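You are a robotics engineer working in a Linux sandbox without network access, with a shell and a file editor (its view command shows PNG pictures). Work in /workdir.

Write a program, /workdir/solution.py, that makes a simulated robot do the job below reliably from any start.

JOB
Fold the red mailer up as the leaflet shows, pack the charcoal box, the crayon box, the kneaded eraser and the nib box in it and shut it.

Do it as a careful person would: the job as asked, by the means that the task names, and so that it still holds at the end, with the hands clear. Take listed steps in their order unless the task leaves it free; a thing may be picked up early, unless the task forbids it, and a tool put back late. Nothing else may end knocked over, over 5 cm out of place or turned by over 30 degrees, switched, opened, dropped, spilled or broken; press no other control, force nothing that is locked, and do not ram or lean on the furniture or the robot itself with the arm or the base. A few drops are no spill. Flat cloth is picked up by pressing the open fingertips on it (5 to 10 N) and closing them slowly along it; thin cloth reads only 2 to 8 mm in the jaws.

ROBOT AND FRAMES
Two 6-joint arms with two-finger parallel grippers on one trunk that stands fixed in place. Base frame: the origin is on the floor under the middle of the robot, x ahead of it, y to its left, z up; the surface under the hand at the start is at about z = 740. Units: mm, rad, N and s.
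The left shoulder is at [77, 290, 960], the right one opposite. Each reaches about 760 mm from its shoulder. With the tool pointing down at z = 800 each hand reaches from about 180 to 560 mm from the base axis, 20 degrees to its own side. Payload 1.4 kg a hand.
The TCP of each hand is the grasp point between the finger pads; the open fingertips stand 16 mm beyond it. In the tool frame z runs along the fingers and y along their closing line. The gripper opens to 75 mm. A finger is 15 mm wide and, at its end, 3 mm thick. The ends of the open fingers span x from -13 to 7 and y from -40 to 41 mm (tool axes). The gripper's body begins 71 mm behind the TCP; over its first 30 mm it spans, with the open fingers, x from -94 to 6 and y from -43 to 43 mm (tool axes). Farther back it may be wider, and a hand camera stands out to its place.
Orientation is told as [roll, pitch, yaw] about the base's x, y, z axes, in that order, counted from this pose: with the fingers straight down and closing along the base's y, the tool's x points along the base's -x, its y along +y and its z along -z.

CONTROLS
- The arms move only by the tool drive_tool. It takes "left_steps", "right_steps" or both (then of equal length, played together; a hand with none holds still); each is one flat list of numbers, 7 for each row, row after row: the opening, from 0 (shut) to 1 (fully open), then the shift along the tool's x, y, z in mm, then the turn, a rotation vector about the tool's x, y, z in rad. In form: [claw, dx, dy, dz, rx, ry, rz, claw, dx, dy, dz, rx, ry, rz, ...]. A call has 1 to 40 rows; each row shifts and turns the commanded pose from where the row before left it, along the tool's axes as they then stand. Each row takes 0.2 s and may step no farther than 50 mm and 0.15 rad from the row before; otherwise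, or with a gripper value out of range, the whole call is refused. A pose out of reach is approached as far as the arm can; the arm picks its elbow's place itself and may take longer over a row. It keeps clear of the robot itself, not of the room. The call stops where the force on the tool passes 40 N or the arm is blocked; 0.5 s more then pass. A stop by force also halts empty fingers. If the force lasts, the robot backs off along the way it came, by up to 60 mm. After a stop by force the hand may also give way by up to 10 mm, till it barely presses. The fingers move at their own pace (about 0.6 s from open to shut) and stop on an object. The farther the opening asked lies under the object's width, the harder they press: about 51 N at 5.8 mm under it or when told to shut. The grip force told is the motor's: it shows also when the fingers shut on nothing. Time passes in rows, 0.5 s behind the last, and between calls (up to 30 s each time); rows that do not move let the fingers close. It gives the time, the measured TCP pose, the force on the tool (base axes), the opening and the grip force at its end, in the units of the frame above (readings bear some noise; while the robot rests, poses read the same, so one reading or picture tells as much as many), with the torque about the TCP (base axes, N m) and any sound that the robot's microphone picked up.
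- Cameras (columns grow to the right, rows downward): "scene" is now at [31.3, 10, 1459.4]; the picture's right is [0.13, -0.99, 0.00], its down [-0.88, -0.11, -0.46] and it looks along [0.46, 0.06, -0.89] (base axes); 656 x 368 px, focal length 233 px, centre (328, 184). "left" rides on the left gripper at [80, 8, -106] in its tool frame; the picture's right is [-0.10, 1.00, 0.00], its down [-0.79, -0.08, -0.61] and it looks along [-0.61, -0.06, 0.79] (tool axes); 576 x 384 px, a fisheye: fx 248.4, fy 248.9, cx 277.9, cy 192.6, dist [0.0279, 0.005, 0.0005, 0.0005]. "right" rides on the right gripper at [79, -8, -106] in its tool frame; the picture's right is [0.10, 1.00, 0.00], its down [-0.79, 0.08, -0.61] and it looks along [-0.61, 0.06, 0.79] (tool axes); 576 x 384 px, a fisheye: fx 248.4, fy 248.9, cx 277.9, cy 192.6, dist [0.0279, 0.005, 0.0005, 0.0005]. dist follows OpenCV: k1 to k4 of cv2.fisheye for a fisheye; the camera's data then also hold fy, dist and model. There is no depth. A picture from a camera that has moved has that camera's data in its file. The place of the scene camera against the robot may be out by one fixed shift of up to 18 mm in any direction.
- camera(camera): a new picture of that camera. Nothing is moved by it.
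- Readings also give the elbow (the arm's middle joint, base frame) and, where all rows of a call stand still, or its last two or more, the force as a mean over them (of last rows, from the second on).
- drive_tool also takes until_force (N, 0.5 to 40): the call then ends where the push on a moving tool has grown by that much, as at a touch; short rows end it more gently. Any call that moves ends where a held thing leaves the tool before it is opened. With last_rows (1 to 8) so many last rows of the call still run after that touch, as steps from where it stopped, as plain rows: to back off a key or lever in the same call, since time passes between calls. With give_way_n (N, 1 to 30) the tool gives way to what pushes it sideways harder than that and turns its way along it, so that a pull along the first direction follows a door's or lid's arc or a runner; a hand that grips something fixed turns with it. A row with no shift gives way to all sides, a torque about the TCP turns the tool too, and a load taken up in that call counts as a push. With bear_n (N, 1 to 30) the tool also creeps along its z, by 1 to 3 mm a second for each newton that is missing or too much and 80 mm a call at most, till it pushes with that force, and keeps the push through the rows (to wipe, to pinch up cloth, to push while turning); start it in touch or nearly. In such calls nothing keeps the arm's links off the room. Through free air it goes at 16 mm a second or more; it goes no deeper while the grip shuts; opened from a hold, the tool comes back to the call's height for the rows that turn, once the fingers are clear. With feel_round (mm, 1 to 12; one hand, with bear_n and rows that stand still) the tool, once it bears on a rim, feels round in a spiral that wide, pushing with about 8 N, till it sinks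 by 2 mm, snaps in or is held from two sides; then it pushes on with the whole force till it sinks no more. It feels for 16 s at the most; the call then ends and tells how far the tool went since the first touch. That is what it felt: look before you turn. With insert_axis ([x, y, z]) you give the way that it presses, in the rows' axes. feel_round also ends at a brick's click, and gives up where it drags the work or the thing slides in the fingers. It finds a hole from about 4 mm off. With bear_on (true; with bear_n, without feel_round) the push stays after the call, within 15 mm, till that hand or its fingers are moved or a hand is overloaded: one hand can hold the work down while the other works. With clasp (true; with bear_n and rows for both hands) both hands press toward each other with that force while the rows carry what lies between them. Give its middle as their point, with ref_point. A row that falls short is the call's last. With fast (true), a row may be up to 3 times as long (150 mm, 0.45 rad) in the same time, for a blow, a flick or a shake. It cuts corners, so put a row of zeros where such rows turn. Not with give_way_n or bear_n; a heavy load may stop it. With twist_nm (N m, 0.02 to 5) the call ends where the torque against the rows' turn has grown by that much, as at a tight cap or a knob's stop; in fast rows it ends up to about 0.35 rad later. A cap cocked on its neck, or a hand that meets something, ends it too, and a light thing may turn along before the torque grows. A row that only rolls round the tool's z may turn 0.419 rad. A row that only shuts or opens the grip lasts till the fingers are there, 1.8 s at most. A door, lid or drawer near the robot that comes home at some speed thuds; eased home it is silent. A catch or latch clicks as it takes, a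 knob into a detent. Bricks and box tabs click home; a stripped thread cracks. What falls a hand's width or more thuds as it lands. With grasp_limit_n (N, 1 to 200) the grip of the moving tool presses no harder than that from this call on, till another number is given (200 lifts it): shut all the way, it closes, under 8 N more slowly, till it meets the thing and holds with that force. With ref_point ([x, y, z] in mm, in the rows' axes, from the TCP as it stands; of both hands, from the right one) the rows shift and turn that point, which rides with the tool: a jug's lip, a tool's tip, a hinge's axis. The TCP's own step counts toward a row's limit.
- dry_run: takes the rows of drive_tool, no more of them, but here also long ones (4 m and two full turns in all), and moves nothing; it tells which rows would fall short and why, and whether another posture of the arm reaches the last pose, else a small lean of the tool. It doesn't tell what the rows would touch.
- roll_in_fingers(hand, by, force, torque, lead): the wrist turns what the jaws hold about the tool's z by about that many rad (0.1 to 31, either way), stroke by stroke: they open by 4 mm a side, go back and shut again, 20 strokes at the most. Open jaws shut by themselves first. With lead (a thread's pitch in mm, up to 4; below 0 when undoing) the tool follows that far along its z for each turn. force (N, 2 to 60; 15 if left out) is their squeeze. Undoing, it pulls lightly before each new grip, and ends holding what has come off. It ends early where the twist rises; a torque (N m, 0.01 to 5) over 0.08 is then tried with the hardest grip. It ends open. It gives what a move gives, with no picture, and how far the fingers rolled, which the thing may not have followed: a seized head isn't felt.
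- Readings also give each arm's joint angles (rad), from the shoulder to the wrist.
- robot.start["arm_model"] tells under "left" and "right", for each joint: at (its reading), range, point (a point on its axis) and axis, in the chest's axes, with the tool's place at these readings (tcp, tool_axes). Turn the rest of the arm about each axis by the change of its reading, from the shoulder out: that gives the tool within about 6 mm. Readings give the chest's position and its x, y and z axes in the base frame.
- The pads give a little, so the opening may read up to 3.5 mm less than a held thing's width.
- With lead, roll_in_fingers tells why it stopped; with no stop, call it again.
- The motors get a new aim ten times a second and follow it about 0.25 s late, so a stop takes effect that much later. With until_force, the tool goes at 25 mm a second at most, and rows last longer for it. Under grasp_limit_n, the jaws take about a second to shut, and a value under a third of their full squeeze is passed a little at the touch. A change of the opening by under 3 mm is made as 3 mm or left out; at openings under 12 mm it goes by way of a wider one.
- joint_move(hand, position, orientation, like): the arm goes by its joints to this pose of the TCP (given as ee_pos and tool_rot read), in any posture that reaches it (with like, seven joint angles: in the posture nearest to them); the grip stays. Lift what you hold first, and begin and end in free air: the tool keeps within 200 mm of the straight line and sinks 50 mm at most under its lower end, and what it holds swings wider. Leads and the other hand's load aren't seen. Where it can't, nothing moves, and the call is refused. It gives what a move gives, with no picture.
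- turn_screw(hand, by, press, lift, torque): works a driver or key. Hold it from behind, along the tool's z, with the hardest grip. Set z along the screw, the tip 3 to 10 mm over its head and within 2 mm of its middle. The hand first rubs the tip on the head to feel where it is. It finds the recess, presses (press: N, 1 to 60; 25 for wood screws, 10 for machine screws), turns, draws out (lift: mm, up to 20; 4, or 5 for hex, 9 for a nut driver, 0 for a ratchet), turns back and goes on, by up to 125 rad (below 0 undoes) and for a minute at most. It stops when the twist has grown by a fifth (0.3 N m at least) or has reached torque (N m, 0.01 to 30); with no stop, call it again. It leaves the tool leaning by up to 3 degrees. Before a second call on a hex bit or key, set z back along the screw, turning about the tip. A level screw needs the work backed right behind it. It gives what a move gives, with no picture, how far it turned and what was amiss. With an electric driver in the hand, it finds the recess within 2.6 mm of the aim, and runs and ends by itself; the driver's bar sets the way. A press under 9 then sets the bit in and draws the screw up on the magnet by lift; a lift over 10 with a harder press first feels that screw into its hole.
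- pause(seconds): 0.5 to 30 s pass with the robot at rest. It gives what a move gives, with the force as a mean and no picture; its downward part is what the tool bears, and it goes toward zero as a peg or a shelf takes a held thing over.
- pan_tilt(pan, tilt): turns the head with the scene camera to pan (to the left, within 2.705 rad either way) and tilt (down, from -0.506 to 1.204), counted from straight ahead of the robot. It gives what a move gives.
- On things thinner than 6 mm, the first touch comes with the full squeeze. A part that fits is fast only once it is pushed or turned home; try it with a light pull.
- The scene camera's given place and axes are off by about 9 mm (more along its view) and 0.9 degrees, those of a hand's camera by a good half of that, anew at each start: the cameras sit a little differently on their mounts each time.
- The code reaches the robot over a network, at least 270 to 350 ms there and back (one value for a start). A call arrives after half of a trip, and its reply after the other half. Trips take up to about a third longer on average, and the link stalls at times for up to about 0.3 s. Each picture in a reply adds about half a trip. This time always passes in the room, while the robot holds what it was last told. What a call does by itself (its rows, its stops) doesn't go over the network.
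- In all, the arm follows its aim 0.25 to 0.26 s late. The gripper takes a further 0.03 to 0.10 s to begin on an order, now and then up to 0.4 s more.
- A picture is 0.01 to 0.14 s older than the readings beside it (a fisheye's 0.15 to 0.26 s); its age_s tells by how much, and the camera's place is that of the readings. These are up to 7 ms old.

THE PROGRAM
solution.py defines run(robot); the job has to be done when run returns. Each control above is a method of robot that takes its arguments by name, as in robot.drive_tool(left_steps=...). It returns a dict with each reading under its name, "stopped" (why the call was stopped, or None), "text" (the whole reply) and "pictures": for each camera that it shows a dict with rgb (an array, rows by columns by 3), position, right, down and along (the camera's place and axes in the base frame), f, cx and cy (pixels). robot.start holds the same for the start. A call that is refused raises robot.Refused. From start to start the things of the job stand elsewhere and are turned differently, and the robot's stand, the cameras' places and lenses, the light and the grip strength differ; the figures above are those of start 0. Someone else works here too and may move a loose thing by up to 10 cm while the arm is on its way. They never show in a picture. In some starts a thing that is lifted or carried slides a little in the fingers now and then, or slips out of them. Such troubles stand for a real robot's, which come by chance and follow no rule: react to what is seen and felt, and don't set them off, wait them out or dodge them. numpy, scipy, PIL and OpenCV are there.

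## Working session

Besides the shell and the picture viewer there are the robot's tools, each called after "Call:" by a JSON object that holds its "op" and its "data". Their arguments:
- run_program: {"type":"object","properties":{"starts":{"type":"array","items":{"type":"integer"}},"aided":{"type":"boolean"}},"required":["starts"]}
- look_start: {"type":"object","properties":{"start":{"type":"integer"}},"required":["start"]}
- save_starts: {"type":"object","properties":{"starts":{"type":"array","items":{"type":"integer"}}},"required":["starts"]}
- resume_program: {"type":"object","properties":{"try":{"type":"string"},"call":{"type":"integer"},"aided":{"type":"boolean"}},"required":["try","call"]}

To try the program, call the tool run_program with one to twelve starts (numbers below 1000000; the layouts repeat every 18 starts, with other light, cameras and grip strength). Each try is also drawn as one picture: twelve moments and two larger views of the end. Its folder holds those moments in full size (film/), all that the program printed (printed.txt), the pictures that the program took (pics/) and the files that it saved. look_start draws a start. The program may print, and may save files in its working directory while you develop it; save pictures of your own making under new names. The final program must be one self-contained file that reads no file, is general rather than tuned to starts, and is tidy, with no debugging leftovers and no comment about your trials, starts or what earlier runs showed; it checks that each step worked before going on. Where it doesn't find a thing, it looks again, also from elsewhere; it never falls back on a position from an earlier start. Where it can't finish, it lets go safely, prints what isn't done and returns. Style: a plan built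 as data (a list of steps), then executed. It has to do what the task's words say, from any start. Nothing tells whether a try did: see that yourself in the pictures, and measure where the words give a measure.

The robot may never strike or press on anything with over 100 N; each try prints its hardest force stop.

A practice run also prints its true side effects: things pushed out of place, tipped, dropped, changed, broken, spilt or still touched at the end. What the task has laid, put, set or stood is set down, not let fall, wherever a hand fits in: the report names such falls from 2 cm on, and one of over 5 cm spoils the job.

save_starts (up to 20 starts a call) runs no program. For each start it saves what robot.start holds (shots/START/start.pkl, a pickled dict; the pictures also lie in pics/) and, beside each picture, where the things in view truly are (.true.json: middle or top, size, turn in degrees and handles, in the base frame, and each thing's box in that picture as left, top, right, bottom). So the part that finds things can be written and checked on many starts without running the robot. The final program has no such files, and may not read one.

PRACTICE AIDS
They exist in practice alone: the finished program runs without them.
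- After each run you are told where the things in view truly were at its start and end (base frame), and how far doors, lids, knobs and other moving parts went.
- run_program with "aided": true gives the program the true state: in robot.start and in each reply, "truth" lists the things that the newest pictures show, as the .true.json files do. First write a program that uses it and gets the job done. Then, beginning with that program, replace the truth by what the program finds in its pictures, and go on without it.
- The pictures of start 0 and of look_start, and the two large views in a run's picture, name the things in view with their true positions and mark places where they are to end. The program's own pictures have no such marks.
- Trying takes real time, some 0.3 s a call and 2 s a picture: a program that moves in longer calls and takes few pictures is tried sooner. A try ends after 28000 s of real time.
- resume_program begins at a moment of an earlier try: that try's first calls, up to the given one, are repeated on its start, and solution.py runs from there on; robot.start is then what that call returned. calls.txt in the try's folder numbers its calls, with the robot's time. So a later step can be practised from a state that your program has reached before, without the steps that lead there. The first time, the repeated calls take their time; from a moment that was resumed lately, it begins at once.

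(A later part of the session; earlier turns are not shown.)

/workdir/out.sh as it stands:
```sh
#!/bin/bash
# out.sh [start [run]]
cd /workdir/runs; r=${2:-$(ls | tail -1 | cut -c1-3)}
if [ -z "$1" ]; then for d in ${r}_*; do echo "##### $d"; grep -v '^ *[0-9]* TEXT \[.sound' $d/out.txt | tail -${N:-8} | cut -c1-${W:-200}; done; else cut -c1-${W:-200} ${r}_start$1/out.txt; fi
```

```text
truly, at the start (base frame, mm): red mailer middle [431.0, 23.0, 741.0], turned -73.0 degrees; charcoal box middle [423.0, 330.0, 748.0], turned -115.0 degrees; red mailer inside top [435.0, 24.0, 743.0], turned -73.0 degrees; crayon box middle [578.0, -330.0, 748.0], turned 61.0 degrees; kneaded eraser middle [739.0, 170.0, 748.0], turned -16.0 degrees; nib box middle [496.0, -296.0, 748.0], turned 31.0 degrees; red mailer left front ear middle [323.0, 112.0, 741.0], turned to -0.0 degrees (shut 90.0, open 0.0); red mailer left outer wall middle [394.0, 142.0, 741.0], turned to -0.0 degrees (shut 90.0, open 0.0); red mailer left wall top middle [385.0, 170.0, 741.0], turned to -0.0 degrees (shut 90.0, open 0.0); red mailer left inner wall middle [377.0, 198.0, 741.0], turned to 0.0 degrees (shut 90.0, open 0.0); red mailer front wall middle [357.0, -1.0, 741.0], turned to 0.0 degrees (shut 90.0, open 0.0); red mailer left back ear middle [470.0, 157.0, 741.0], turned to 0.0 degrees (shut 90.0, open 0.0); red mailer back wall middle [506.0, 46.0, 741.0], turned to -0.0 degrees (shut 90.0, open 0.0); bent leg middle [409.0, -733.0, 751.0], turned -95.0 degrees; red mailer right front ear middle [393.0, -112.0, 741.0], turned to -0.0 degrees (shut 90.0, open 0.0); red mailer left lid wing middle [548.0, 170.0, 741.0], turned to 0.0 degrees (shut 90.0, open 0.0)
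truly, at the end (base frame, mm): red mailer right wall top middle [405.0, -101.0, 794.0], turned to 94.5 degrees (shut 90.0, open 0.0); red mailer left wall top middle [418.0, 89.0, 794.0], turned to 94.8 degrees (shut 90.0, open 0.0); red mailer right outer wall middle [405.0, -104.0, 768.0], turned to 89.5 degrees (shut 90.0, open 0.0); red mailer right inner wall middle [406.0, -97.0, 768.0], turned to 84.7 degrees (shut 90.0, open 0.0); red mailer right lid wing middle [406.0, -93.0, 773.0], turned to 88.8 degrees (shut 90.0, open 0.0); red mailer left outer wall middle [418.0, 92.0, 768.0], turned to 89.5 degrees (shut 90.0, open 0.0); red mailer left inner wall middle [417.0, 85.0, 768.0], turned to 84.4 degrees (shut 90.0, open 0.0); red mailer left lid wing middle [417.0, 79.0, 773.0], turned to 94.3 degrees (shut 90.0, open 0.0); red mailer lid middle [412.0, -6.0, 792.0], turned to 91.2 degrees (shut 90.0, open 0.0); red mailer front wall middle [360.0, -3.0, 768.0], turned to 89.1 degrees (shut 90.0, open 0.0); red mailer tuck flap middle [363.0, -3.0, 767.0], turned to 88.3 degrees (shut 90.0, open 0.0); red mailer back wall middle [462.0, -9.0, 768.0], turned to 91.3 degrees (shut 90.0, open 0.0); straight arm middle [539.0, -671.0, 747.0], turned -84.0 degrees
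truly, parts that move: red mailer left front ear turns from 90 (shut) to 0 (open) degrees: -0 at the start, -0 to 144.2 on the way, 89.4 at the end; red mailer left outer wall turns from 90 (shut) to 0 (open) degrees: -0 at the start, -0 to 90.5 on the way, 89.5 at the end; red mailer left wall top turns from 90 (shut) to 0 (open) degrees: -0 at the start, -0.3 to 95 on the way, 94.8 at the end; red mailer left inner wall turns from 90 (shut) to 0 (open) degrees: 0 at the start, -0.2 to 111.3 on the way, 84.4 at the end; red mailer front wall turns from 90 (shut) to 0 (open) degrees: 0 at the start, -0.1 to 95.2 on the way, 89.1 at the end; red mailer left back ear turns from 90 (shut) to 0 (open) degrees: 0 at the start, -24.4 to 144 on the way, 89.4 at the end; red mailer back wall turns from 90 (shut) to 0 (open) degrees: -0 at the start, -0 to 145 on the way, 91.3 at the end; red mailer right front ear turns from 90 (shut) to 0 (open) degrees: -0 at the start, -0 to 141.9 on the way, 89.4 at the end

start 48: the program ran to its end; ended at 1305 s after 470 calls; force stops 0; side effects: none; picture: runs/099_start48/film.png
truly, at the start (base frame, mm): red mailer middle [432.0, -74.0, 741.0], turned -63.0 degrees; charcoal box middle [323.0, 251.0, 748.0], turned -128.0 degrees; red mailer inside top [436.0, -72.0, 743.0], turned -63.0 degrees; crayon box middle [408.0, -296.0, 748.0], turned 111.0 degrees; kneaded eraser middle [439.0, 132.0, 748.0], turned 175.0 degrees; nib box middle [327.0, -313.0, 748.0], turned 117.0 degrees; red mailer right front ear middle [418.0, -213.0, 741.0], turned to -0.0 degrees (shut 90.0, open 0.0); red mailer left front ear middle [310.0, -5.0, 741.0], turned to -0.0 degrees (shut 90.0, open 0.0); red mailer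 left inner wall middle [348.0, 89.0, 741.0], turned to 0.0 degrees (shut 90.0, open 0.0); red mailer left wall top middle [361.0, 64.0, 741.0], turned to -0.0 degrees (shut 90.0, open 0.0); red mailer front wall middle [363.0, -110.0, 741.0], turned to 0.0 degrees (shut 90.0, open 0.0); red mailer left outer wall middle [375.0, 37.0, 741.0], turned to -0.0 degrees (shut 90.0, open 0.0); red mailer right outer wall middle [490.0, -185.0, 741.0], turned to -0.0 degrees (shut 90.0, open 0.0); red mailer right wall top middle [503.0, -211.0, 741.0], turned to -0.0 degrees (shut 90.0, open 0.0); red mailer right inner wall middle [517.0, -237.0, 741.0], turned to 0.0 degrees (shut 90.0, open 0.0); red mailer left back ear middle [446.0, 65.0, 741.0], turned to 0.0 degrees (shut 90.0, open 0.0)
truly, at the end (base frame, mm): red mailer right wall top middle [408.0, -107.0, 794.0], turned to 94.3 degrees (shut 90.0, open 0.0); red mailer right outer wall middle [407.0, -110.0, 768.0], turned to 89.5 degrees (shut 90.0, open 0.0); red mailer left wall top middle [422.0, 83.0, 794.0], turned to 94.9 degrees (shut 90.0, open 0.0); red mailer right inner wall middle [408.0, -103.0, 768.0], turned to 85.0 degrees (shut 90.0, open 0.0); red mailer right lid wing middle [409.0, -99.0, 773.0], turned to 91.2 degrees (shut 90.0, open 0.0); red mailer left outer wall middle [422.0, 86.0, 768.0], turned to 89.5 degrees (shut 90.0, open 0.0); red mailer left inner wall middle [422.0, 79.0, 768.0], turned to 84.3 degrees (shut 90.0, open 0.0); red mailer left lid wing middle [422.0, 73.0, 773.0], turned to 94.2 degrees (shut 90.0, open 0.0); red mailer lid middle [415.0, -12.0, 792.0], turned to 91.2 degrees (shut 90.0, open 0.0); red mailer front wall middle [363.0, -8.0, 768.0], turned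 to 89.1 degrees (shut 90.0, open 0.0); red mailer tuck flap middle [366.0, -9.0, 767.0], turned to 88.3 degrees (shut 90.0, open 0.0); red mailer back wall middle [466.0, -16.0, 768.0], turned to 91.3 degrees (shut 90.0, open 0.0); straight arm middle [489.0, -671.0, 747.0], turned -84.0 degrees
truly, parts that move: red mailer right front ear turns from 90 (shut) to 0 (open) degrees: -0 at the start, -0 to 144.1 on the way, 89.4 at the end; red mailer left front ear turns from 90 (shut) to 0 (open) degrees: -0 at the start, -0 to 143.3 on the way, 89.4 at the end; red mailer left inner wall turns from 90 (shut) to 0 (open) degrees: 0 at the start, -0.1 to 112 on the way, 84.3 at the end; red mailer left wall top turns from 90 (shut) to 0 (open) degrees: -0 at the start, -0.1 to 95 on the way, 94.9 at the end; red mailer front wall turns from 90 (shut) to 0 (open) degrees: 0 at the start, -0.7 to 94.7 on the way, 89.1 at the end; red mailer left outer wall turns from 90 (shut) to 0 (open) degrees: -0 at the start, -0 to 90.5 on the way, 89.5 at the end; red mailer right outer wall turns from 90 (shut) to 0 (open) degrees: -0 at the start, -0 to 90.5 on the way, 89.5 at the end; red mailer right wall top turns from 90 (shut) to 0 (open) degrees: -0 at the start, -0 to 96.7 on the way, 94.3 at the end

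start 49: the program ran to its end; ended at 1306 s after 453 calls; force stops 0; side effects: none; picture: runs/099_start49/film.png
truly, at the start (base frame, mm): red mailer middle [410.0, -9.0, 741.0], turned -172.0 degrees; charcoal box middle [511.0, 219.0, 748.0], turned -67.0 degrees; red mailer inside top [411.0, -13.0, 743.0], turned -172.0 degrees; crayon box middle [605.0, -222.0, 748.0], turned 176.0 degrees; kneaded eraser middle [362.0, 239.0, 748.0], turned -34.0 degrees; nib box middle [453.0, -325.0, 748.0], turned -81.0 degrees; red mailer front wall middle [399.0, 68.0, 741.0], turned to 0.0 degrees (shut 90.0, open 0.0); bent leg middle [359.0, -683.0, 751.0], turned -95.0 degrees; red mailer right front ear middle [283.0, 50.0, 741.0], turned to -0.0 degrees (shut 90.0, open 0.0); red mailer left front ear middle [515.0, 83.0, 741.0], turned to -0.0 degrees (shut 90.0, open 0.0); straight arm middle [489.0, -621.0, 747.0], turned -84.0 degrees; red mailer right outer wall middle [286.0, -27.0, 741.0], turned to -0.0 degrees (shut 90.0, open 0.0); red mailer right wall top middle [257.0, -31.0, 741.0], turned to -0.0 degrees (shut 90.0, open 0.0); red mailer right inner wall middle [228.0, -35.0, 741.0], turned to -0.0 degrees (shut 90.0, open 0.0); red mailer left outer wall middle [534.0, 8.0, 741.0], turned to -0.0 degrees (shut 90.0, open 0.0); red mailer left wall top middle [563.0, 12.0, 741.0], turned to -0.0 degrees (shut 90.0, open 0.0)
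truly, at the end (base frame, mm): red mailer right wall top middle [392.0, -94.0, 794.0], turned to 92.7 degrees (shut 90.0, open 0.0); red mailer left wall top middle [402.0, 96.0, 794.0], turned to 94.6 degrees (shut 90.0, open 0.0); red mailer right outer wall middle [392.0, -97.0, 768.0], turned to 89.5 degrees (shut 90.0, open 0.0); red mailer left outer wall middle [402.0, 100.0, 768.0], turned to 89.5 degrees (shut 90.0, open 0.0); red mailer right inner wall middle [393.0, -90.0, 768.0], turned to 86.6 degrees (shut 90.0, open 0.0); red mailer right lid wing middle [393.0, -86.0, 773.0], turned to 88.8 degrees (shut 90.0, open 0.0); red mailer left inner wall middle [401.0, 93.0, 768.0], turned to 84.6 degrees (shut 90.0, open 0.0); red mailer left lid wing middle [402.0, 87.0, 773.0], turned to 93.6 degrees (shut 90.0, open 0.0); red mailer lid middle [397.0, 1.0, 792.0], turned to 91.3 degrees (shut 90.0, open 0.0); red mailer front wall middle [345.0, 4.0, 768.0], turned to 89.3 degrees (shut 90.0, open 0.0); red mailer tuck flap middle [348.0, 4.0, 767.0], turned to 88.2 degrees (shut 90.0, open 0.0); red mailer back wall middle [448.0, -1.0, 768.0], turned to 91.2 degrees (shut 90.0, open 0.0); straight arm middle [489.0, -621.0, 747.0], turned -84.0 degrees; bent leg middle [359.0, -683.0, 751.0], turned -95.0 degrees
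truly, parts that move: red mailer front wall turns from 90 (shut) to 0 (open) degrees: 0 at the start, 0 to 94.4 on the way, 89.3 at the end; red mailer right front ear turns from 90 (shut) to 0 (open) degrees: -0 at the start, -0 to 144.8 on the way, 89.4 at the end; red mailer left front ear turns from 90 (shut) to 0 (open) degrees: -0 at the start, -0 to 143 on the way, 89.4 at the end; red mailer right outer wall turns from 90 (shut) to 0 (open) degrees: -0 at the start, -0 to 90.5 on the way, 89.5 at the end; red mailer right wall top turns from 90 (shut) to 0 (open) degrees: -0 at the start, -0 to 95.8 on the way, 92.7 at the end; red mailer right inner wall turns from 90 (shut) to 0 (open) degrees: -0 at the start, -0 to 110.9 on the way, 86.6 at the end; red mailer left outer wall turns from 90 (shut) to 0 (open) degrees: -0 at the start, -0 to 90.5 on the way, 89.5 at the end; red mailer left wall top turns from 90 (shut) to 0 (open) degrees: -0 at the start, -0 to 95.7 on the way, 94.6 at the end

start 54: the program ran to its end; ended at 1197 s after 444 calls; force stops 0; side effects: none; picture: runs/099_start54/film.png
truly, at the start (base frame, mm): red mailer middle [362.0, -55.0, 741.0], turned 70.0 degrees; charcoal box middle [250.0, 348.0, 748.0], turned -70.0 degrees; red mailer inside top [358.0, -53.0, 743.0], turned 70.0 degrees; crayon box middle [448.0, -322.0, 748.0], turned 61.0 degrees; kneaded eraser middle [336.0, 211.0, 748.0], turned 171.0 degrees; nib box middle [585.0, -184.0, 748.0], turned 41.0 degrees; red mailer right lid wing middle [253.0, 99.0, 741.0], turned to 0.0 degrees (shut 90.0, open 0.0); red mailer right back ear middle [330.0, 82.0, 741.0], turned to 0.0 degrees (shut 90.0, open 0.0); red mailer right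 wall top middle [415.0, 91.0, 741.0], turned to -0.0 degrees (shut 90.0, open 0.0); red mailer right inner wall middle [425.0, 118.0, 741.0], turned to -0.0 degrees (shut 90.0, open 0.0); red mailer right outer wall middle [405.0, 63.0, 741.0], turned to -0.0 degrees (shut 90.0, open 0.0); red mailer lid middle [217.0, -1.0, 741.0], turned to -0.0 degrees (shut 90.0, open 0.0); red mailer back wall middle [288.0, -28.0, 741.0], turned to -0.0 degrees (shut 90.0, open 0.0); red mailer tuck flap middle [149.0, 24.0, 741.0], turned to -0.0 degrees (shut 90.0, open 0.0); red mailer right front ear middle [474.0, 29.0, 741.0], turned to -0.0 degrees (shut 90.0, open 0.0); bent leg middle [309.0, -683.0, 751.0], turned -95.0 degrees
truly, at the end (base frame, mm): red mailer right wall top middle [399.0, -102.0, 794.0], turned to 94.7 degrees (shut 90.0, open 0.0); red mailer left wall top middle [410.0, 88.0, 794.0], turned to 94.6 degrees (shut 90.0, open 0.0); red mailer right outer wall middle [398.0, -105.0, 768.0], turned to 89.5 degrees (shut 90.0, open 0.0); red mailer right inner wall middle [399.0, -98.0, 768.0], turned to 84.5 degrees (shut 90.0, open 0.0); red mailer right lid wing middle [400.0, -94.0, 773.0], turned to 88.8 degrees (shut 90.0, open 0.0); red mailer left outer wall middle [411.0, 92.0, 768.0], turned to 89.5 degrees (shut 90.0, open 0.0); red mailer left inner wall middle [410.0, 85.0, 768.0], turned to 84.6 degrees (shut 90.0, open 0.0); red mailer left lid wing middle [411.0, 79.0, 773.0], turned to 93.5 degrees (shut 90.0, open 0.0); red mailer lid middle [405.0, -7.0, 792.0], turned to 91.3 degrees (shut 90.0, open 0.0); red mailer front wall middle [353.0, -3.0, 768.0], turned to 89.3 degrees (shut 90.0, open 0.0); red mailer tuck flap middle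 [356.0, -4.0, 767.0], turned to 88.2 degrees (shut 90.0, open 0.0); red mailer back wall middle [455.0, -10.0, 768.0], turned to 91.2 degrees (shut 90.0, open 0.0); straight arm middle [439.0, -621.0, 747.0], turned -84.0 degrees; bent leg middle [309.0, -683.0, 751.0], turned -95.0 degrees
truly, parts that move: red mailer right lid wing turns from 90 (shut) to 0 (open) degrees: 0 at the start, 0 to 154 on the way, 88.8 at the end; red mailer right back ear turns from 90 (shut) to 0 (open) degrees: 0 at the start, -38.8 to 142 on the way, 89.4 at the end; red mailer right wall top turns from 90 (shut) to 0 (open) degrees: -0 at the start, -0 to 94.8 on the way, 94.7 at the end; red mailer right inner wall turns from 90 (shut) to 0 (open) degrees: -0 at the start, -0 to 110.1 on the way, 84.5 at the end; red mailer right outer wall turns from 90 (shut) to 0 (open) degrees: -0 at the start, -0 to 90.5 on the way, 89.5 at the end; red mailer lid turns from 90 (shut) to 0 (open) degrees: -0 at the start, -62.9 to 91.5 on the way, 91.3 at the end; red mailer back wall turns from 90 (shut) to 0 (open) degrees: -0 at the start, -0 to 149.4 on the way, 91.2 at the end; red mailer tuck flap turns from 90 (shut) to 0 (open) degrees: -0 at the start, -24.5 to 141.1 on the way, 88.2 at the end

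start 55: the program ran to its end; ended at 1270 s after 451 calls; force stops 0; side effects: none; picture: runs/099_start55/film.png
truly, at the start (base frame, mm): red mailer middle [377.0, 3.0, 741.0], turned -87.0 degrees; charcoal box middle [542.0, 316.0, 748.0], turned -117.0 degrees; red mailer inside top [381.0, 3.0, 743.0], turned -87.0 degrees; crayon box middle [357.0, -305.0, 748.0], turned -44.0 degrees; kneaded eraser middle [378.0, 283.0, 748.0], turned 107.0 degrees; nib box middle [585.0, -254.0, 748.0], turned 97.0 degrees; red mailer right front ear middle [306.0, -117.0, 741.0], turned to -0.0 degrees (shut 90.0, open 0.0); red mailer right outer wall middle [383.0, -122.0, 741.0], turned to -0.0 degrees (shut 90.0, open 0.0); red mailer right wall top middle [384.0, -151.0, 741.0], turned to -0.0 degrees (shut 90.0, open 0.0); red mailer front wall middle [299.0, 0.0, 741.0], turned to 0.0 degrees (shut 90.0, open 0.0); red mailer right inner wall middle [386.0, -180.0, 741.0], turned to 0.0 degrees (shut 90.0, open 0.0); red mailer right back ear middle [459.0, -110.0, 741.0], turned to 0.0 degrees (shut 90.0, open 0.0); red mailer back wall middle [455.0, 7.0, 741.0], turned to -0.0 degrees (shut 90.0, open 0.0); red mailer left front ear middle [295.0, 117.0, 741.0], turned to -0.0 degrees (shut 90.0, open 0.0); red mailer right lid wing middle [537.0, -95.0, 741.0], turned to 0.0 degrees (shut 90.0, open 0.0); red mailer left outer wall middle [371.0, 128.0, 741.0], turned to -0.0 degrees (shut 90.0, open 0.0)
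truly, at the end (base frame, mm): red mailer right wall top middle [397.0, -101.0, 794.0], turned to 93.9 degrees (shut 90.0, open 0.0); red mailer right outer wall middle [397.0, -104.0, 768.0], turned to 89.5 degrees (shut 90.0, open 0.0); red mailer left wall top middle [410.0, 89.0, 794.0], turned to 94.9 degrees (shut 90.0, open 0.0); red mailer right inner wall middle [398.0, -97.0, 768.0], turned to 85.3 degrees (shut 90.0, open 0.0); red mailer right lid wing middle [398.0, -93.0, 773.0], turned to 88.8 degrees (shut 90.0, open 0.0); red mailer left outer wall middle [410.0, 93.0, 768.0], turned to 89.5 degrees (shut 90.0, open 0.0); red mailer left inner wall middle [410.0, 86.0, 768.0], turned to 84.3 degrees (shut 90.0, open 0.0); red mailer left lid wing middle [410.0, 80.0, 773.0], turned to 93.5 degrees (shut 90.0, open 0.0); red mailer lid middle [404.0, -6.0, 792.0], turned to 91.3 degrees (shut 90.0, open 0.0); red mailer front wall middle [352.0, -2.0, 768.0], turned to 89.2 degrees (shut 90.0, open 0.0); red mailer tuck flap middle [355.0, -2.0, 767.0], turned to 88.3 degrees (shut 90.0, open 0.0); red mailer back wall middle [455.0, -9.0, 768.0], turned to 91.3 degrees (shut 90.0, open 0.0); straight arm middle [489.0, -621.0, 747.0], turned -84.0 degrees; bent leg middle [360.0, -683.0, 751.0], turned -95.0 degrees
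truly, parts that move: red mailer right front ear turns from 90 (shut) to 0 (open) degrees: -0 at the start, -0 to 145.8 on the way, 89.4 at the end; red mailer right outer wall turns from 90 (shut) to 0 (open) degrees: -0 at the start, -0 to 90.5 on the way, 89.5 at the end; red mailer right wall top turns from 90 (shut) to 0 (open) degrees: -0 at the start, -0 to 97.9 on the way, 93.9 at the end; red mailer front wall turns from 90 (shut) to 0 (open) degrees: 0 at the start, -1.1 to 95.1 on the way, 89.2 at the end; red mailer right inner wall turns from 90 (shut) to 0 (open) degrees: 0 at the start, 0 to 111.3 on the way, 85.3 at the end; red mailer right back ear turns from 90 (shut) to 0 (open) degrees: 0 at the start, -27.9 to 140 on the way, 89.4 at the end; red mailer back wall turns from 90 (shut) to 0 (open) degrees: -0 at the start, -0 to 146.7 on the way, 91.3 at the end; red mailer left front ear turns from 90 (shut) to 0 (open) degrees: -0 at the start, -0 to 144.3 on the way, 89.4 at the end

start 56: the program ran to its end; ended at 1194 s after 444 calls; force stops 0; side effects: none; picture: runs/099_start56/film.png
truly, at the start (base frame, mm): red mailer middle [465.0, 150.0, 741.0], turned -43.0 degrees; charcoal box middle [525.0, 444.0, 748.0], turned 3.0 degrees; red mailer inside top [468.0, 153.0, 743.0], turned -43.0 degrees; crayon box middle [671.0, -55.0, 748.0], turned 101.0 degrees; kneaded eraser middle [395.0, 415.0, 748.0], turned -29.0 degrees; nib box middle [432.0, -204.0, 748.0], turned -159.0 degrees; bent leg middle [409.0, -583.0, 751.0], turned -95.0 degrees; straight arm middle [539.0, -521.0, 747.0], turned -84.0 degrees; red mailer left inner wall middle [330.0, 275.0, 741.0], turned to -0.0 degrees (shut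 90.0, open 0.0); red mailer left wall top middle [352.0, 255.0, 741.0], turned to -0.0 degrees (shut 90.0, open 0.0); red mailer left lid wing middle [493.0, 335.0, 741.0], turned to 0.0 degrees (shut 90.0, open 0.0); red mailer left back ear middle [431.0, 286.0, 741.0], turned to 0.0 degrees (shut 90.0, open 0.0); red mailer left outer wall middle [373.0, 235.0, 741.0], turned to -0.0 degrees (shut 90.0, open 0.0)
truly, at the end (base frame, mm): red mailer right wall top middle [403.0, -106.0, 794.0], turned to 94.4 degrees (shut 90.0, open 0.0); red mailer right outer wall middle [403.0, -110.0, 768.0], turned to 89.5 degrees (shut 90.0, open 0.0); red mailer left wall top middle [418.0, 83.0, 794.0], turned to 94.9 degrees (shut 90.0, open 0.0); red mailer right inner wall middle [404.0, -103.0, 768.0], turned to 84.8 degrees (shut 90.0, open 0.0); red mailer right lid wing middle [404.0, -98.0, 773.0], turned to 89.1 degrees (shut 90.0, open 0.0); red mailer left outer wall middle [419.0, 87.0, 768.0], turned to 89.5 degrees (shut 90.0, open 0.0); red mailer left inner wall middle [418.0, 80.0, 768.0], turned to 84.3 degrees (shut 90.0, open 0.0); red mailer left lid wing middle [418.0, 74.0, 773.0], turned to 94.3 degrees (shut 90.0, open 0.0); red mailer lid middle [411.0, -11.0, 792.0], turned to 91.3 degrees (shut 90.0, open 0.0); bent leg middle [409.0, -583.0, 751.0], turned -95.0 degrees; red mailer front wall middle [359.0, -7.0, 768.0], turned to 89.3 degrees (shut 90.0, open 0.0); red mailer tuck flap middle [362.0, -8.0, 767.0], turned to 88.2 degrees (shut 90.0, open 0.0); straight arm middle [539.0, -521.0, 747.0], turned -84.0 degrees; red mailer back wall middle [462.0, -15.0, 768.0], turned to 91.2 degrees (shut 90.0, open 0.0)
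truly, parts that move: red mailer left inner wall turns from 90 (shut) to 0 (open) degrees: -0 at the start, -0 to 112.2 on the way, 84.3 at the end; red mailer left wall top turns from 90 (shut) to 0 (open) degrees: -0 at the start, -0 to 94.9 on the way, 94.9 at the end; red mailer left lid wing turns from 90 (shut) to 0 (open) degrees: 0 at the start, 0 to 163.1 on the way, 94.3 at the end; red mailer left back ear turns from 90 (shut) to 0 (open) degrees: 0 at the start, -26.5 to 140.2 on the way, 89.4 at the end; red mailer left outer wall turns from 90 (shut) to 0 (open) degrees: -0 at the start, -0 to 90.5 on the way, 89.5 at the end; red mailer left front ear turns from 90 (shut) to 0 (open) degrees: -0 at the start, -0 to 144.9 on the way, 89.4 at the end; red mailer back wall turns from 90 (shut) to 0 (open) degrees: -0 at the start, -0 to 145.7 on the way, 91.2 at the end; red mailer lid turns from 90 (shut) to 0 (open) degrees: -0 at the start, -61.7 to 91.5 on the way, 91.3 at the end
```

```bash
cd /workdir; ls; ls src; wc -l src/*.py | grep -v res; ./out.sh 42 | tail -80
```

```text
build.sh
data
geo0.py
go.sh
out.sh
pics
runs
shots
solution.py
src
src_0733
src_0810
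src_1130
src_1300
src_1630
src_2215
start0
tools
x.sh
arm.py
cal1.py
calib.py
cam.py
dev.py
devjob.py
devjob_old.py
drop.py
exp1.py
exp2.py
exp3.py
exp4.py
eyes.py
flap.py
items.py
job.py
kin.py
lid.py
m1.py
m2.py
m3.py
m4.py
m5.py
m6.py
m7.py
m8.py
model.py
plan.py
res.py
shape.py
sides.py
spot.py
survey.py
track.py
walls.py
   173 src/arm.py
     2 src/cal1.py
    30 src/calib.py
    18 src/cam.py
    45 src/dev.py
    68 src/devjob.py
    60 src/devjob_old.py
    10 src/drop.py
    47 src/exp1.py
    42 src/exp2.py
    63 src/exp3.py
    18 src/exp4.py
   110 src/eyes.py
    94 src/flap.py
   217 src/items.py
   137 src/job.py
   106 src/kin.py
   153 src/lid.py
    43 src/m1.py
    56 src/m2.py
    13 src/m3.py
    10 src/m4.py
    11 src/m5.py
     2 src/m6.py
    11 src/m7.py
    15 src/m8.py
    94 src/model.py
    89 src/plan.py
    42 src/shape.py
   214 src/sides.py
    67 src/spot.py
   154 src/survey.py
   172 src/track.py
   200 src/walls.py
  2590 total
== 277 fold the lid's tuck flap t=761
 279 pinch r off [ 0 -2 -2] F [ 0  1 -1] w 2.1
 280 tipped r off [-3  1  3] F [ 1  0 -4] w 2.1
 281 back r off [ 0  0 -1] F [0 0 0] w 2.1
 286 look q 0.89 moved [0 0 0] {'lid': -25, 'tuck': 80, 'wing R': -2}
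== 286 fold the lid's right wing t=797
 288 pinch r off [-2 -2  1] F [0 0 0] w 2.1
 289 tipped r off [-1 -1  1] F [1 0 0] w 2.1
 292 wing r off [1 1 2] F [-1  2 -2] w 0.0
 297 look q 0.82 moved [-1  1  0] {'lid': -34, 'wing R': 94}
== 297 fold the lid's left wing t=841
 306 look q 0.87 moved [ 0 -1  0] {'front': 91, 'wing R': 91}
 312 look q 0.87 moved [ 2 -1  1] {'wing R': 88}
 314 pinch l off [ 0 -1  0] F [0 0 0] w 2.1
 315 tipped l off [ 1 -2  1] F [ 0  0 -1] w 2.1
 318 wing l off [-3 -1 -3] F [ 3  4 -3] w 0.0
 323 look q 0.86 moved [1 0 0] {'lid': -34, 'wing L': 93}
== 323 pack the kneaded eraser t=912
 332 look q 0.87 moved [ 1 -2  1] {'front': 91}
 348 look q 0.86 moved [1 1 0] 
== 348 pack the nib box t=961
    seek nib box ['r'] 0.37 [ 363.  -376.     1.6] err [0. 0. 0.]
 364 look q 0.86 moved [0 0 0] 
== 364 pack the charcoal box t=997
 380 look q 0.84 moved [0 1 0] 
    seek charcoal box inside ['s'] 0.46 [420.1  18.4   0. ] err [0. 0. 0.]
== 380 pack the crayon box t=1032
 396 look q 0.83 moved [-1  1  0] 
== 396 shut the lid t=1065
 398 hold l off [-1  2 -1] F [  0   0 -17] w 13.1
 400 touch r off [ 2 -1 -1] F [-1  1 -1] w 74.5
 401 lid51 r off [ 1 -4 -1] F [ 0 -2 -2] w 74.7
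 402 squeezed r off [  3 -11  -5] F [ 0  1 -2] w 31.9
 403 in r off [  2 -10  -1] F [ 0  2 -6] w 31.9
 404 free r off [ 1 -4 -1] F [ 0  0 -2] w 45.4
 405 down r off [0 4 8] F [ 0 -1 -5] w 45.2
 406 press r off [0 4 8] F [  0   0 -14] w 45.0
 407 press r off [0 4 9] F [  0   0 -24] w 45.0
 415 look q 0.83 moved [ 6 -9 -3] {'lid': 47, 'tuck': 80, 'wing L': 108, 'wing R': 72}
== 415 shut the lid t=1115
 417 hold l off [-1  0  0] F [  0   0 -17] w 13.1
 419 open r off [ 4  4 -8] F [ 1  0 -1] w 0.0
 427 look q 0.80 moved [-13  29  17] {'lid': 25, 'tuck': 83, 'wing L': 92, 'wing R': 74}
== 427 shut the lid t=1156
 429 TEXT ['left hand out of reach, approached as far as the arm can: row 13 (row 13: t']
shut the lid: a move was cut short: out of reach
    ['shut_lid:1758', 'push_open:1744', 'hold_side:1684', 'go:1010']
 438 look q 0.81 moved [-1 -1  0] {'lid': 25, 'tuck': 83, 'wing L': 92, 'wing R': 74}
== 438 shut the lid t=1184
 440 TEXT ['left hand out of reach, approached as far as the arm can: row 12 (row 12: t']
shut the lid: a move was cut short: out of reach
    ['shut_lid:1758', 'push_open:1744', 'hold_side:1684', 'go:1010']
 449 look q 0.80 moved [ 1 -1  0] {'lid': 26, 'tuck': 82, 'wing L': 92, 'wing R': 74}
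== 449 shut the lid t=1211
 451 TEXT ['left hand out of reach, approached as far as the arm can: row 12 (row 12: t']
shut the lid: a move was cut short: out of reach
    ['shut_lid:1758', 'push_open:1744', 'hold_side:1684', 'go:1010']
 460 look q 0.78 moved [-1 -1  1] {'lid': 26, 'tuck': 82, 'wing L': 91, 'wing R': 74}
== 460 shut the lid t=1247
 462 TEXT ['left hand out of reach, approached as far as the arm can: row 12 (row 12: t']
shut the lid: a move was cut short: out of reach
    ['shut_lid:1758', 'push_open:1744', 'hold_side:1684', 'go:1010']
 471 look q 0.78 moved [ 0 -1  0] {'lid': 26, 'tuck': 82, 'wing L': 91, 'wing R': 74}
== 471 shut the lid t=1285
 473 TEXT ['left hand out of reach, approached as far as the arm can: row 11 (row 11: t']
shut the lid: a move was cut short: out of reach
    ['shut_lid:1758', 'push_open:1744', 'hold_side:1684', 'go:1010']
 482 look q 0.78 moved [0 0 0] {'lid': 26, 'tuck': 82, 'wing L': 91, 'wing R': 74}
== 482 shut the lid t=1320
 484 TEXT ['left hand out of reach, approached as far as the arm can: row 12 (row 12: t']
shut the lid: a move was cut short: out of reach
    ['shut_lid:1758', 'push_open:1744', 'hold_side:1684', 'go:1010']
 493 look q 0.79 moved [2 0 0] {'lid': 26, 'tuck': 81, 'wing L': 91, 'wing R': 74}
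== 493 shut the lid t=1358
 495 TEXT ['left hand out of reach, approached as far as the arm can: row 11 (row 11: t']
shut the lid: a move was cut short: out of reach
    ['shut_lid:1758', 'push_open:1744', 'hold_side:1684', 'go:1010']
 504 look q 0.78 moved [0 0 0] {'lid': 26, 'tuck': 82, 'wing L': 91, 'wing R': 74}
FAILED shut the lid
cpu 210
```

```bash
cd /workdir; cat src/lid.py; cat src/plan.py
```

```text
def on_lid(job, lid):
    """Flat coordinates of the lid and its flaps -> the box's axes, with the lid at this angle."""
    return frames({**job.angles, 'lid': lid})['lid'] @ pose(None, -CARD / 2 * EZ)


def tip_tuck(job, s):
    """Pinches the tuck flap and folds it far over by laying the lid back under it."""
    hand, grip = WORKER[s], Grip(WORKER[s], 'tuck', (s * 50, 203.8), 45.6, s, 38)

    def way(lid, slope, depth=22.0, opening=0.0, share=0.0):
        return grip.way(slope - lid, depth, opening, 5 * share, 270 * share).carried(on_lid(job, lid))
    hold_front(job, s)
    lid = job.angles['lid']
    slope = np.clip(lid + job.angles['tuck'], 20, 60)
    job.travel({hand: [way(lid, slope, -25, 50), way(lid, slope, -5, 50)]}, 150)
    job.go(hand, way(lid, slope, opening=50), *[way(lid, slope)] * 3, speed=7)
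    job.note('pinch', hand)
    job.go(hand, *[way(*np.array([lid, slope]) * (1 - t) + np.array([-68, 75]) * t, share=min(1, 3 * t))
                   for t in np.linspace(0.1, 1, 8)], *[way(-68, 75, share=1)] * 15, speed=7)
    job.note('tipped', hand, *HANDS)
    job.go(hand, way(-50, 66, share=0.4), way(-30, 55), way(-8, 70), speed=8)
    job.note('back', hand, *HANDS)
    job.angles.update(lid=-27, tuck=80)
    job.go(hand, way(-27, 53), *[way(-27, 53, opening=40)] * 2, way(-27, 53, -25, 40),
           way(-27, 53, -25, 40).but([s * 90, 0, -10]), speed=14)


def tip_wing(job, s):
    """Pinches a wing of the lid and turns it to the front."""
    hand, name = WORKER[s], 'wing' + TAG[s]
    grip = Grip(hand, name, (s * 86.9, 156), 43.1, s, -10)

    def way(angle, depth=14.0, opening=0.0, torque=0.0):
        return grip.way(angle, depth, opening, torque=torque).carried(on_lid(job, job.angles['lid']))
    start = max(12.0, job.angles[name])
    job.travel({hand: [way(start, -30, 50).but(-40 * EY), way(start, -25, 50), way(start, -5, 50)]}, 100)
    job.go(hand, way(start, opening=50), *[way(start)] * 3, speed=7)
    job.note('pinch', hand)
    job.go(hand, *[way(angle, torque=100) for angle in (*np.linspace(start + 15, 100, 5), *[100] * 8)], speed=8)
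    job.note('tipped', hand)
    job.angles[name] = 54
    job.go(hand, way(54), *[way(54, opening=40)] * 2, way(54, -30, 40), speed=12)


def fold_wing(job, s):
    """Pushes a wing nearly flat onto the lid, so that it springs back to square."""
    hand, name = WORKER[s], 'wing' + TAG[s]

    def way(angle, share=1.0, radius=31.0):
        lid = job.angles['lid'] - share * np.interp(angle, (90, 160), (0, 12))
        T = frames({**job.angles, 'lid': lid, name: angle})[name]
        azimuth = np.interp(angle, (30, 90, 165), (12, 28, 64))
        R = tool(swung(swung(s * EX, -EY, azimuth), EZ, 20), swung(s * EX, -EY, azimuth + 90))
        return Way(R, apply(T, (s * (86.9 + radius), 152, -CARD / 2)), 0, share * 85 / radius * T[:3, 2], CORNER)
    hold_front(job, s)
    if job.angles[name] < 40:
        tip_wing(job, s)
    rest = job.angles[name]
    start = way(rest - 30, 0)
    job.travel({hand: [start.but([s * 35, -25, 0]), start.but(25 * s * EX), start]})
    job.go(hand, *[way(rest + t * (168 - rest), min(1, 2 * t)) for t in np.linspace(0, 1, 9)],
           *[way(168)] * 20, speed=8)
    job.note('wing', hand, hand, 'scene')
    job.angles[name] = 92
    job.go(hand, way(130, 0.5), way(100, 0.1), way(65, 0), way(65, 0).but([s * 40, -20, 0]), speed=10)


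def hold_side(job, s):
    """Sets one fingertip against the outside of a side wall, so that the other bears down on the middle of its top."""
    R = leaning(s, 55, 25)
    way = Way(R, (s * 92, -32, 56), 12, -17 * EZ, fingertip(R, EZ, 12))
    job.travel({WORKER[s]: [way.free([s * 40, 0, 30]), way.free([s * 16, 0, 4])]}, 80)
    job.go(WORKER[s], way.free(4 * EZ), way.free(-2 * EZ), way, speed=4)
    job.note('hold', WORKER[s])


def shut(job, s):
    """One fingertip pulls the lid over, the other squeezes the tuck flap in and leads it down behind the front wall."""
    set_straight(job)
    hold_side(job, -s)
    hand, rest = WORKER[s], job.angles['lid']

    def moment(lid):
        return np.interp(lid - rest, (0, 3, 30, 60), (0, 40, 170, 220))

    def pull(lid, opening=74.0):
        R = tool(swung(EZ, -EY, np.interp(lid, (15, 45), (12, -2))), s * EX, np.interp(lid, (5, 45), (40, 10)))
        T = on_lid(job, lid)
        at = apply(T, (s * 15, 203.8, 0)) - np.interp(lid, (-10, 12), (22, 31)) * swung(EZ, -EY, max(lid, 12))
        force = moment(lid) / np.interp(lid, (5, 20), (99, 68)) * T[:3, 2]
        return Way(R, at, opening, force, fingertip(R, EY, opening, 0.7))

    def astride(lid, y, z, tilt, opening):
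        R = tool(swung(EZ, -EY, tilt), s * EX, 10)
        force = -moment(lid) / (51.6 - y - opening / 2) * EZ
        return Way(R, (s * 15, y, z), opening, force, fingertip(R, -EY, opening, 0.7))

    def squeeze(lid, tuck, reach):
        T = frames({**job.angles, 'lid': lid, 'tuck': tuck})
        a, b = [apply(T[name], (0, 203.8 + y, -CARD / 2)) for name, y in (('tuck', reach), ('lid', -reach))]
        return astride(lid, a[1], a[2], lid + tuck / 2 - 90, 4 * round(np.linalg.norm(a - b) / 4 - 0.4))
    start = pull(rest).but(11 * EY)
    job.travel({hand: [start.but([s * 140, -12, 48]), start.but([0, -12, 48])]}, 150)
    job.go(hand, start, speed=15)
    job.note('touch', hand, *HANDS)
    job.go(hand, *[pull(angle) for angle in (rest, *np.linspace(rest + 3, 51, 7))], speed=6)
    job.note('lid51', hand, *HANDS)
    job.go(hand, *[pull(51, opening) for opening in (68, 62, 56, 52)],
           *[squeeze(*at) for at in np.linspace((49, 84, 32), (55, 118, 30), 10)], speed=3)
    job.note('squeezed', hand, *HANDS)
    job.go(hand, astride(62, -38, 74, 24, 32), astride(73, -42, 62, 24, 32), speed=4)
    job.note('in', hand, *HANDS)
    job.go(hand, astride(74, -48, 60, 21, 38), astride(76, -55, 60, 15, 45), speed=2)
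    job.note('free', hand, *HANDS)
    job.go(hand, astride(84, -61, 58, 6, 45), astride(90, -65, 57, -2, 45), speed=1.5)
    job.note('down', hand, *HANDS)
    for press in (10, 20):
        job.go(hand, job.goal(hand).but(force=-press * EZ))
        job.note('press', hand, *HANDS)
    job.let_up(hand, 40 * EZ)
    job.let_up(WORKER[-s], np.array([-s * 30, 0, 35]))
    job.angles.update(lid=90, tuck=88)


def push_open(job, s):
    """Lays a half shut lid back again, pushing on the edge of its wing."""
    hand, R = WORKER[s], tool(EZ, -swung(s * EX, EY, 7), -55)

    def way(lid, moment=0.0):
        T = on_lid(job, lid)
        return Way(R, apply(T, (s * 87, 161, 47)), 0, -moment / 56 * T[:3, 2], -17 * EX)
    release_front(job)
    hold_side(job, -s)
    start = way(0).but(at=(s * 87, -58, 66))
    job.travel({hand: [start.but([s * 45, 0, 15]), start]}, 90)
    job.go(hand, *[way(lid, 200 * (lid < 20)) for lid in range(39, -40, -13)], *[way(-45, 200)] * 15, speed=8)
    job.note('open', hand, *HANDS)
    job.angles['lid'] = 5
    job.go(hand, way(-15), way(20), way(20).but(s * 60 * EX), speed=12)
    job.let_up(WORKER[-s], np.array([-s * 30, 0, 35]))


def shut_lid(job):
    """Shuts the lid; after a try that has failed, opens it and sets its flaps right first."""
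    limp = [s for s in (1, -1) if job.angles['wing' + TAG[s]] < 78]
    if job.angles['lid'] > 20:
        push_open(job, 1)
    elif job.angles['tuck'] < 63:
        tip_tuck(job, 1)
    elif limp:
        fold_wing(job, limp[0])
    else:
        shut(job, 1)
Step = namedtuple('Step', 'name act creases done tries')


def bent(crease, least):
    return lambda job: job.angles[crease] >= least


def in_place(act):
    """The act, except that a flat blank that has been pushed off its place is first slid back."""
    return lambda job: (act if job.angles['back'] > 10 or job.lies_at(job.sideways(), 45, 18) else slide_round)(job)


PLAN = [
    Step('find the mailer and measure the arms', measure_arms, [], lambda job: job.measured, 3),
    Step('find the things to pack', find_items, [], lambda job: job.leftmost, 2),
    Step('make room', make_room, [], lambda job: not misplaced(job), 14),
    Step('slide the mailer round', slide_round, list(SPOTS), lambda job: job.lies_at(job.sideways(), 15, 7), 16),
    *[Step('press the %s wing flat' % WORKER[s], partial(press_flat, name='wing' + TAG[s]), ['wing' + TAG[s]],
           lambda job, s=s: job.angles['wing' + TAG[s]] < 25, 2) for s in (-1, 1)],
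    Step("lift the front wall's edge", in_place(partial(lift_edge, name='front')), ['front'], bent('front', LIFTED), 8),
    Step("lift the lid's edge", in_place(partial(lift_edge, name='tuck')), ['tuck'], bent('tuck', LIFTED), 8),
    Step('raise the back wall', in_place(raise_back), ['back', 'lid', 'tuck', 'back ear L', 'back ear R'],
         bent('back', 81), 6),
    Step('raise the front wall', raise_front, ['front'], bent('front', 38), 3),
    Step('turn the front wall to the robot', turn_round, [], partial(can_hold, s=1), 4),
    *[Step('fold the %s %s ear in' % (WORKER[s], wall), partial(fold_ear, s=s, wall=wall), [wall + ' ear' + TAG[s]],
           bent(wall + ' ear' + TAG[s], 65), 3) for s in (1, -1) for wall in ('front', 'back')],
    *[Step('roll the %s side wall in' % nth, fold_side, ['outer L', 'outer R', 'top L', 'top R', 'wing L', 'wing R'],
           lambda job, count=count: len(job.clicked) >= count, 5) for count, nth in ((1, 'first'), (2, 'second'))],
    Step("fold the lid's tuck flap", partial(tip_tuck, s=1), ['lid', 'tuck'], bent('tuck', 68), 3),
    *[Step("fold the lid's %s wing" % WORKER[s], partial(fold_wing, s=s), ['lid', 'wing' + TAG[s]],
           bent('wing' + TAG[s], 83), 3) for s in (1, -1)],
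    *[Step('pack the ' + name, partial(pack, name=name), [], lambda job, name=name: name in job.packed, 6)
      for name in SLOTS],
    Step('shut the lid', shut_lid, ['lid', 'tuck', 'wing L', 'wing R'], bent('lid', 79), 9),
]


def back_off(job):
    """Lowers what is carried, opens the jaws a little and draws both hands back along their fingers and aside."""
    for hand in sorted(HANDS, key=lambda hand: hand == job.holder):
        arm = job.arms[hand]
        if arm.laden():
            way = arm.here(0)
            with suppress(Trouble):
                job.move({hand: [way.but((TABLE + 4 - way.at[2]) * EZ)]}, 5, until_force=8)
        way = arm.here(arm.goal.opening)
        opened = way.but(opening=arm.width + 20)
        with suppress(Trouble):
            job.move({hand: [way, opened, opened, opened.but(-45 * way.R[:, 2])]}, 10, grasp_limit_n=200)
        with suppress(Trouble):
            job.home(hand)
    if job.holder:
        job.holder, job.angles['front'] = None, job.front_rest


def attempt(job, step, act):
    job.jolts = 0
    try:
        act(job)
    except (Trouble, ValueError) as trouble:
        print('%s: %s' % (step.name, trouble))
        job.tell([f.name + ':%d' % f.lineno for f in traceback.extract_tb(trouble.__traceback__)][1:5])
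        back_off(job)


def carry_out(job, step):
    """Tries a step till it is seen to be done; tells whether it is."""
    for _ in range(step.tries):
        if job.views and step.done(job):
            break
        job.begin(step)
        if job.views or not job.measured:
            attempt(job, step, step.act)
        if job.measured and not job.views:
            attempt(job, step, lambda job: job.look(*step.creases))
        if job.holder and not step.done(job):
            attempt(job, step, lambda job: release_front(job, *step.creases))
    return job.views and step.done(job)


def run(robot):
    job = Job(robot)
    for number, step in enumerate(PLAN):
        if not carry_out(job, step):
            back_off(job)
            print('Not done: ' + '; '.join(step.name for step in PLAN[number:]))
            return
    print('The mailer is folded, packed and shut.')
```

```bash
cd /workdir; cat tools/pic.py; cat tools/full.py; ls runs/099_start42 runs/099_start42/film | head -40; ls runs/099_start42/pics | wc -l; ls -la runs/099_start42
```

```text
# pic.py run/start cols scale calls...   (call numbers or a:b ranges; optional cams=..)
import sys;sys.path.insert(0,'/workdir/tools')
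from common import *
sh=pickle.load(open(rd(sys.argv[1])+'/shots.pkl','rb'))[0];ims=[]
cams=[a for a in sys.argv[4:] if a[0].isalpha()]
for a in sys.argv[4:]:
    if a[0].isalpha(): continue
    if '/' in a: sh=pickle.load(open(rd(a)+'/shots.pkl','rb'))[0];continue
    lo,hi=map(int,a.split(':')) if ':' in a else (int(a),int(a))
    for n,s in sh:
        if lo<=n<=hi and (not cams or s['name'] in cams):
            im=cv2.imdecode(s['picture']['rgb'],1)[:,:,::-1]
            im=cv2.resize(im[96:264,202:454],(576,384),interpolation=cv2.INTER_CUBIC) if s['name']=='scene' else im[::-1,::-1].copy()
            cv2.putText(im,'%d %s'%(n,s['name']),(4,20),0,0.7,(0,255,255),2);ims.append(im)
mont(ims,int(sys.argv[2]),sc=float(sys.argv[3]));print(len(ims))
# full.py run/start cols scale calls... : like pic.py, scene uncropped
import sys;sys.path.insert(0,'/workdir/tools')
from common import *
sh=pickle.load(open(rd(sys.argv[1])+'/shots.pkl','rb'))[0];ims=[]
for a in sys.argv[4:]:
    if '/' in a: sh=pickle.load(open(rd(a)+'/shots.pkl','rb'))[0];continue
    lo,hi=map(int,a.split(':')) if ':' in a else (int(a),int(a))
    for n,s in sh:
        if lo<=n<=hi:
            im=cv2.imdecode(s['picture']['rgb'],1)[:,:,::-1]
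            im=cv2.resize(im[30:318,112:544],(576,384),interpolation=cv2.INTER_CUBIC) if s['name']=='scene' else im[::-1,::-1].copy()
            cv2.putText(im,'%d %s'%(n,s['name']),(4,20),0,0.7,(0,255,255),2);ims.append(im)
mont(ims,int(sys.argv[2]),sc=float(sys.argv[3]));print(len(ims))
runs/099_start42:
calls.txt
film
film.png
log.pkl
out.txt
pics
printed.txt
shots.pkl
solution.py
states.pkl

runs/099_start42/film:
00_0s.png
01_82s.png
02_149s.png
03_299s.png
04_495s.png
05_618s.png
06_762s.png
07_857s.png
08_1032s.png
09_1248s.png
10_1321s.png
11_1422s.png
282
total 57444
drwxr-xr-x   4 agent agent     4096 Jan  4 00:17 .
drwxr-xr-x 174 agent agent     4096 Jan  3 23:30 ..
-rw-r--r--   1 agent agent    11159 Jan  1  1970 calls.txt
drwxr-xr-x   2 agent agent     4096 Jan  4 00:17 film
-rw-r--r--   1 agent agent  1540182 Jan  1  1970 film.png
-rw-r--r--   1 agent agent  1067445 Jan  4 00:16 log.pkl
-rw-r--r--   1 agent agent     8285 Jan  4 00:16 out.txt
drwxr-xr-x   2 agent agent    12288 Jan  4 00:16 pics
-rw-r--r--   1 agent agent        0 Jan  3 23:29 printed.txt
-rw-r--r--   1 agent agent 47721264 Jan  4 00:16 shots.pkl
-rw-r--r--   1 agent agent   106192 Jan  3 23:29 solution.py
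-rw-r--r--   1 agent agent  8329231 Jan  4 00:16 states.pkl
```

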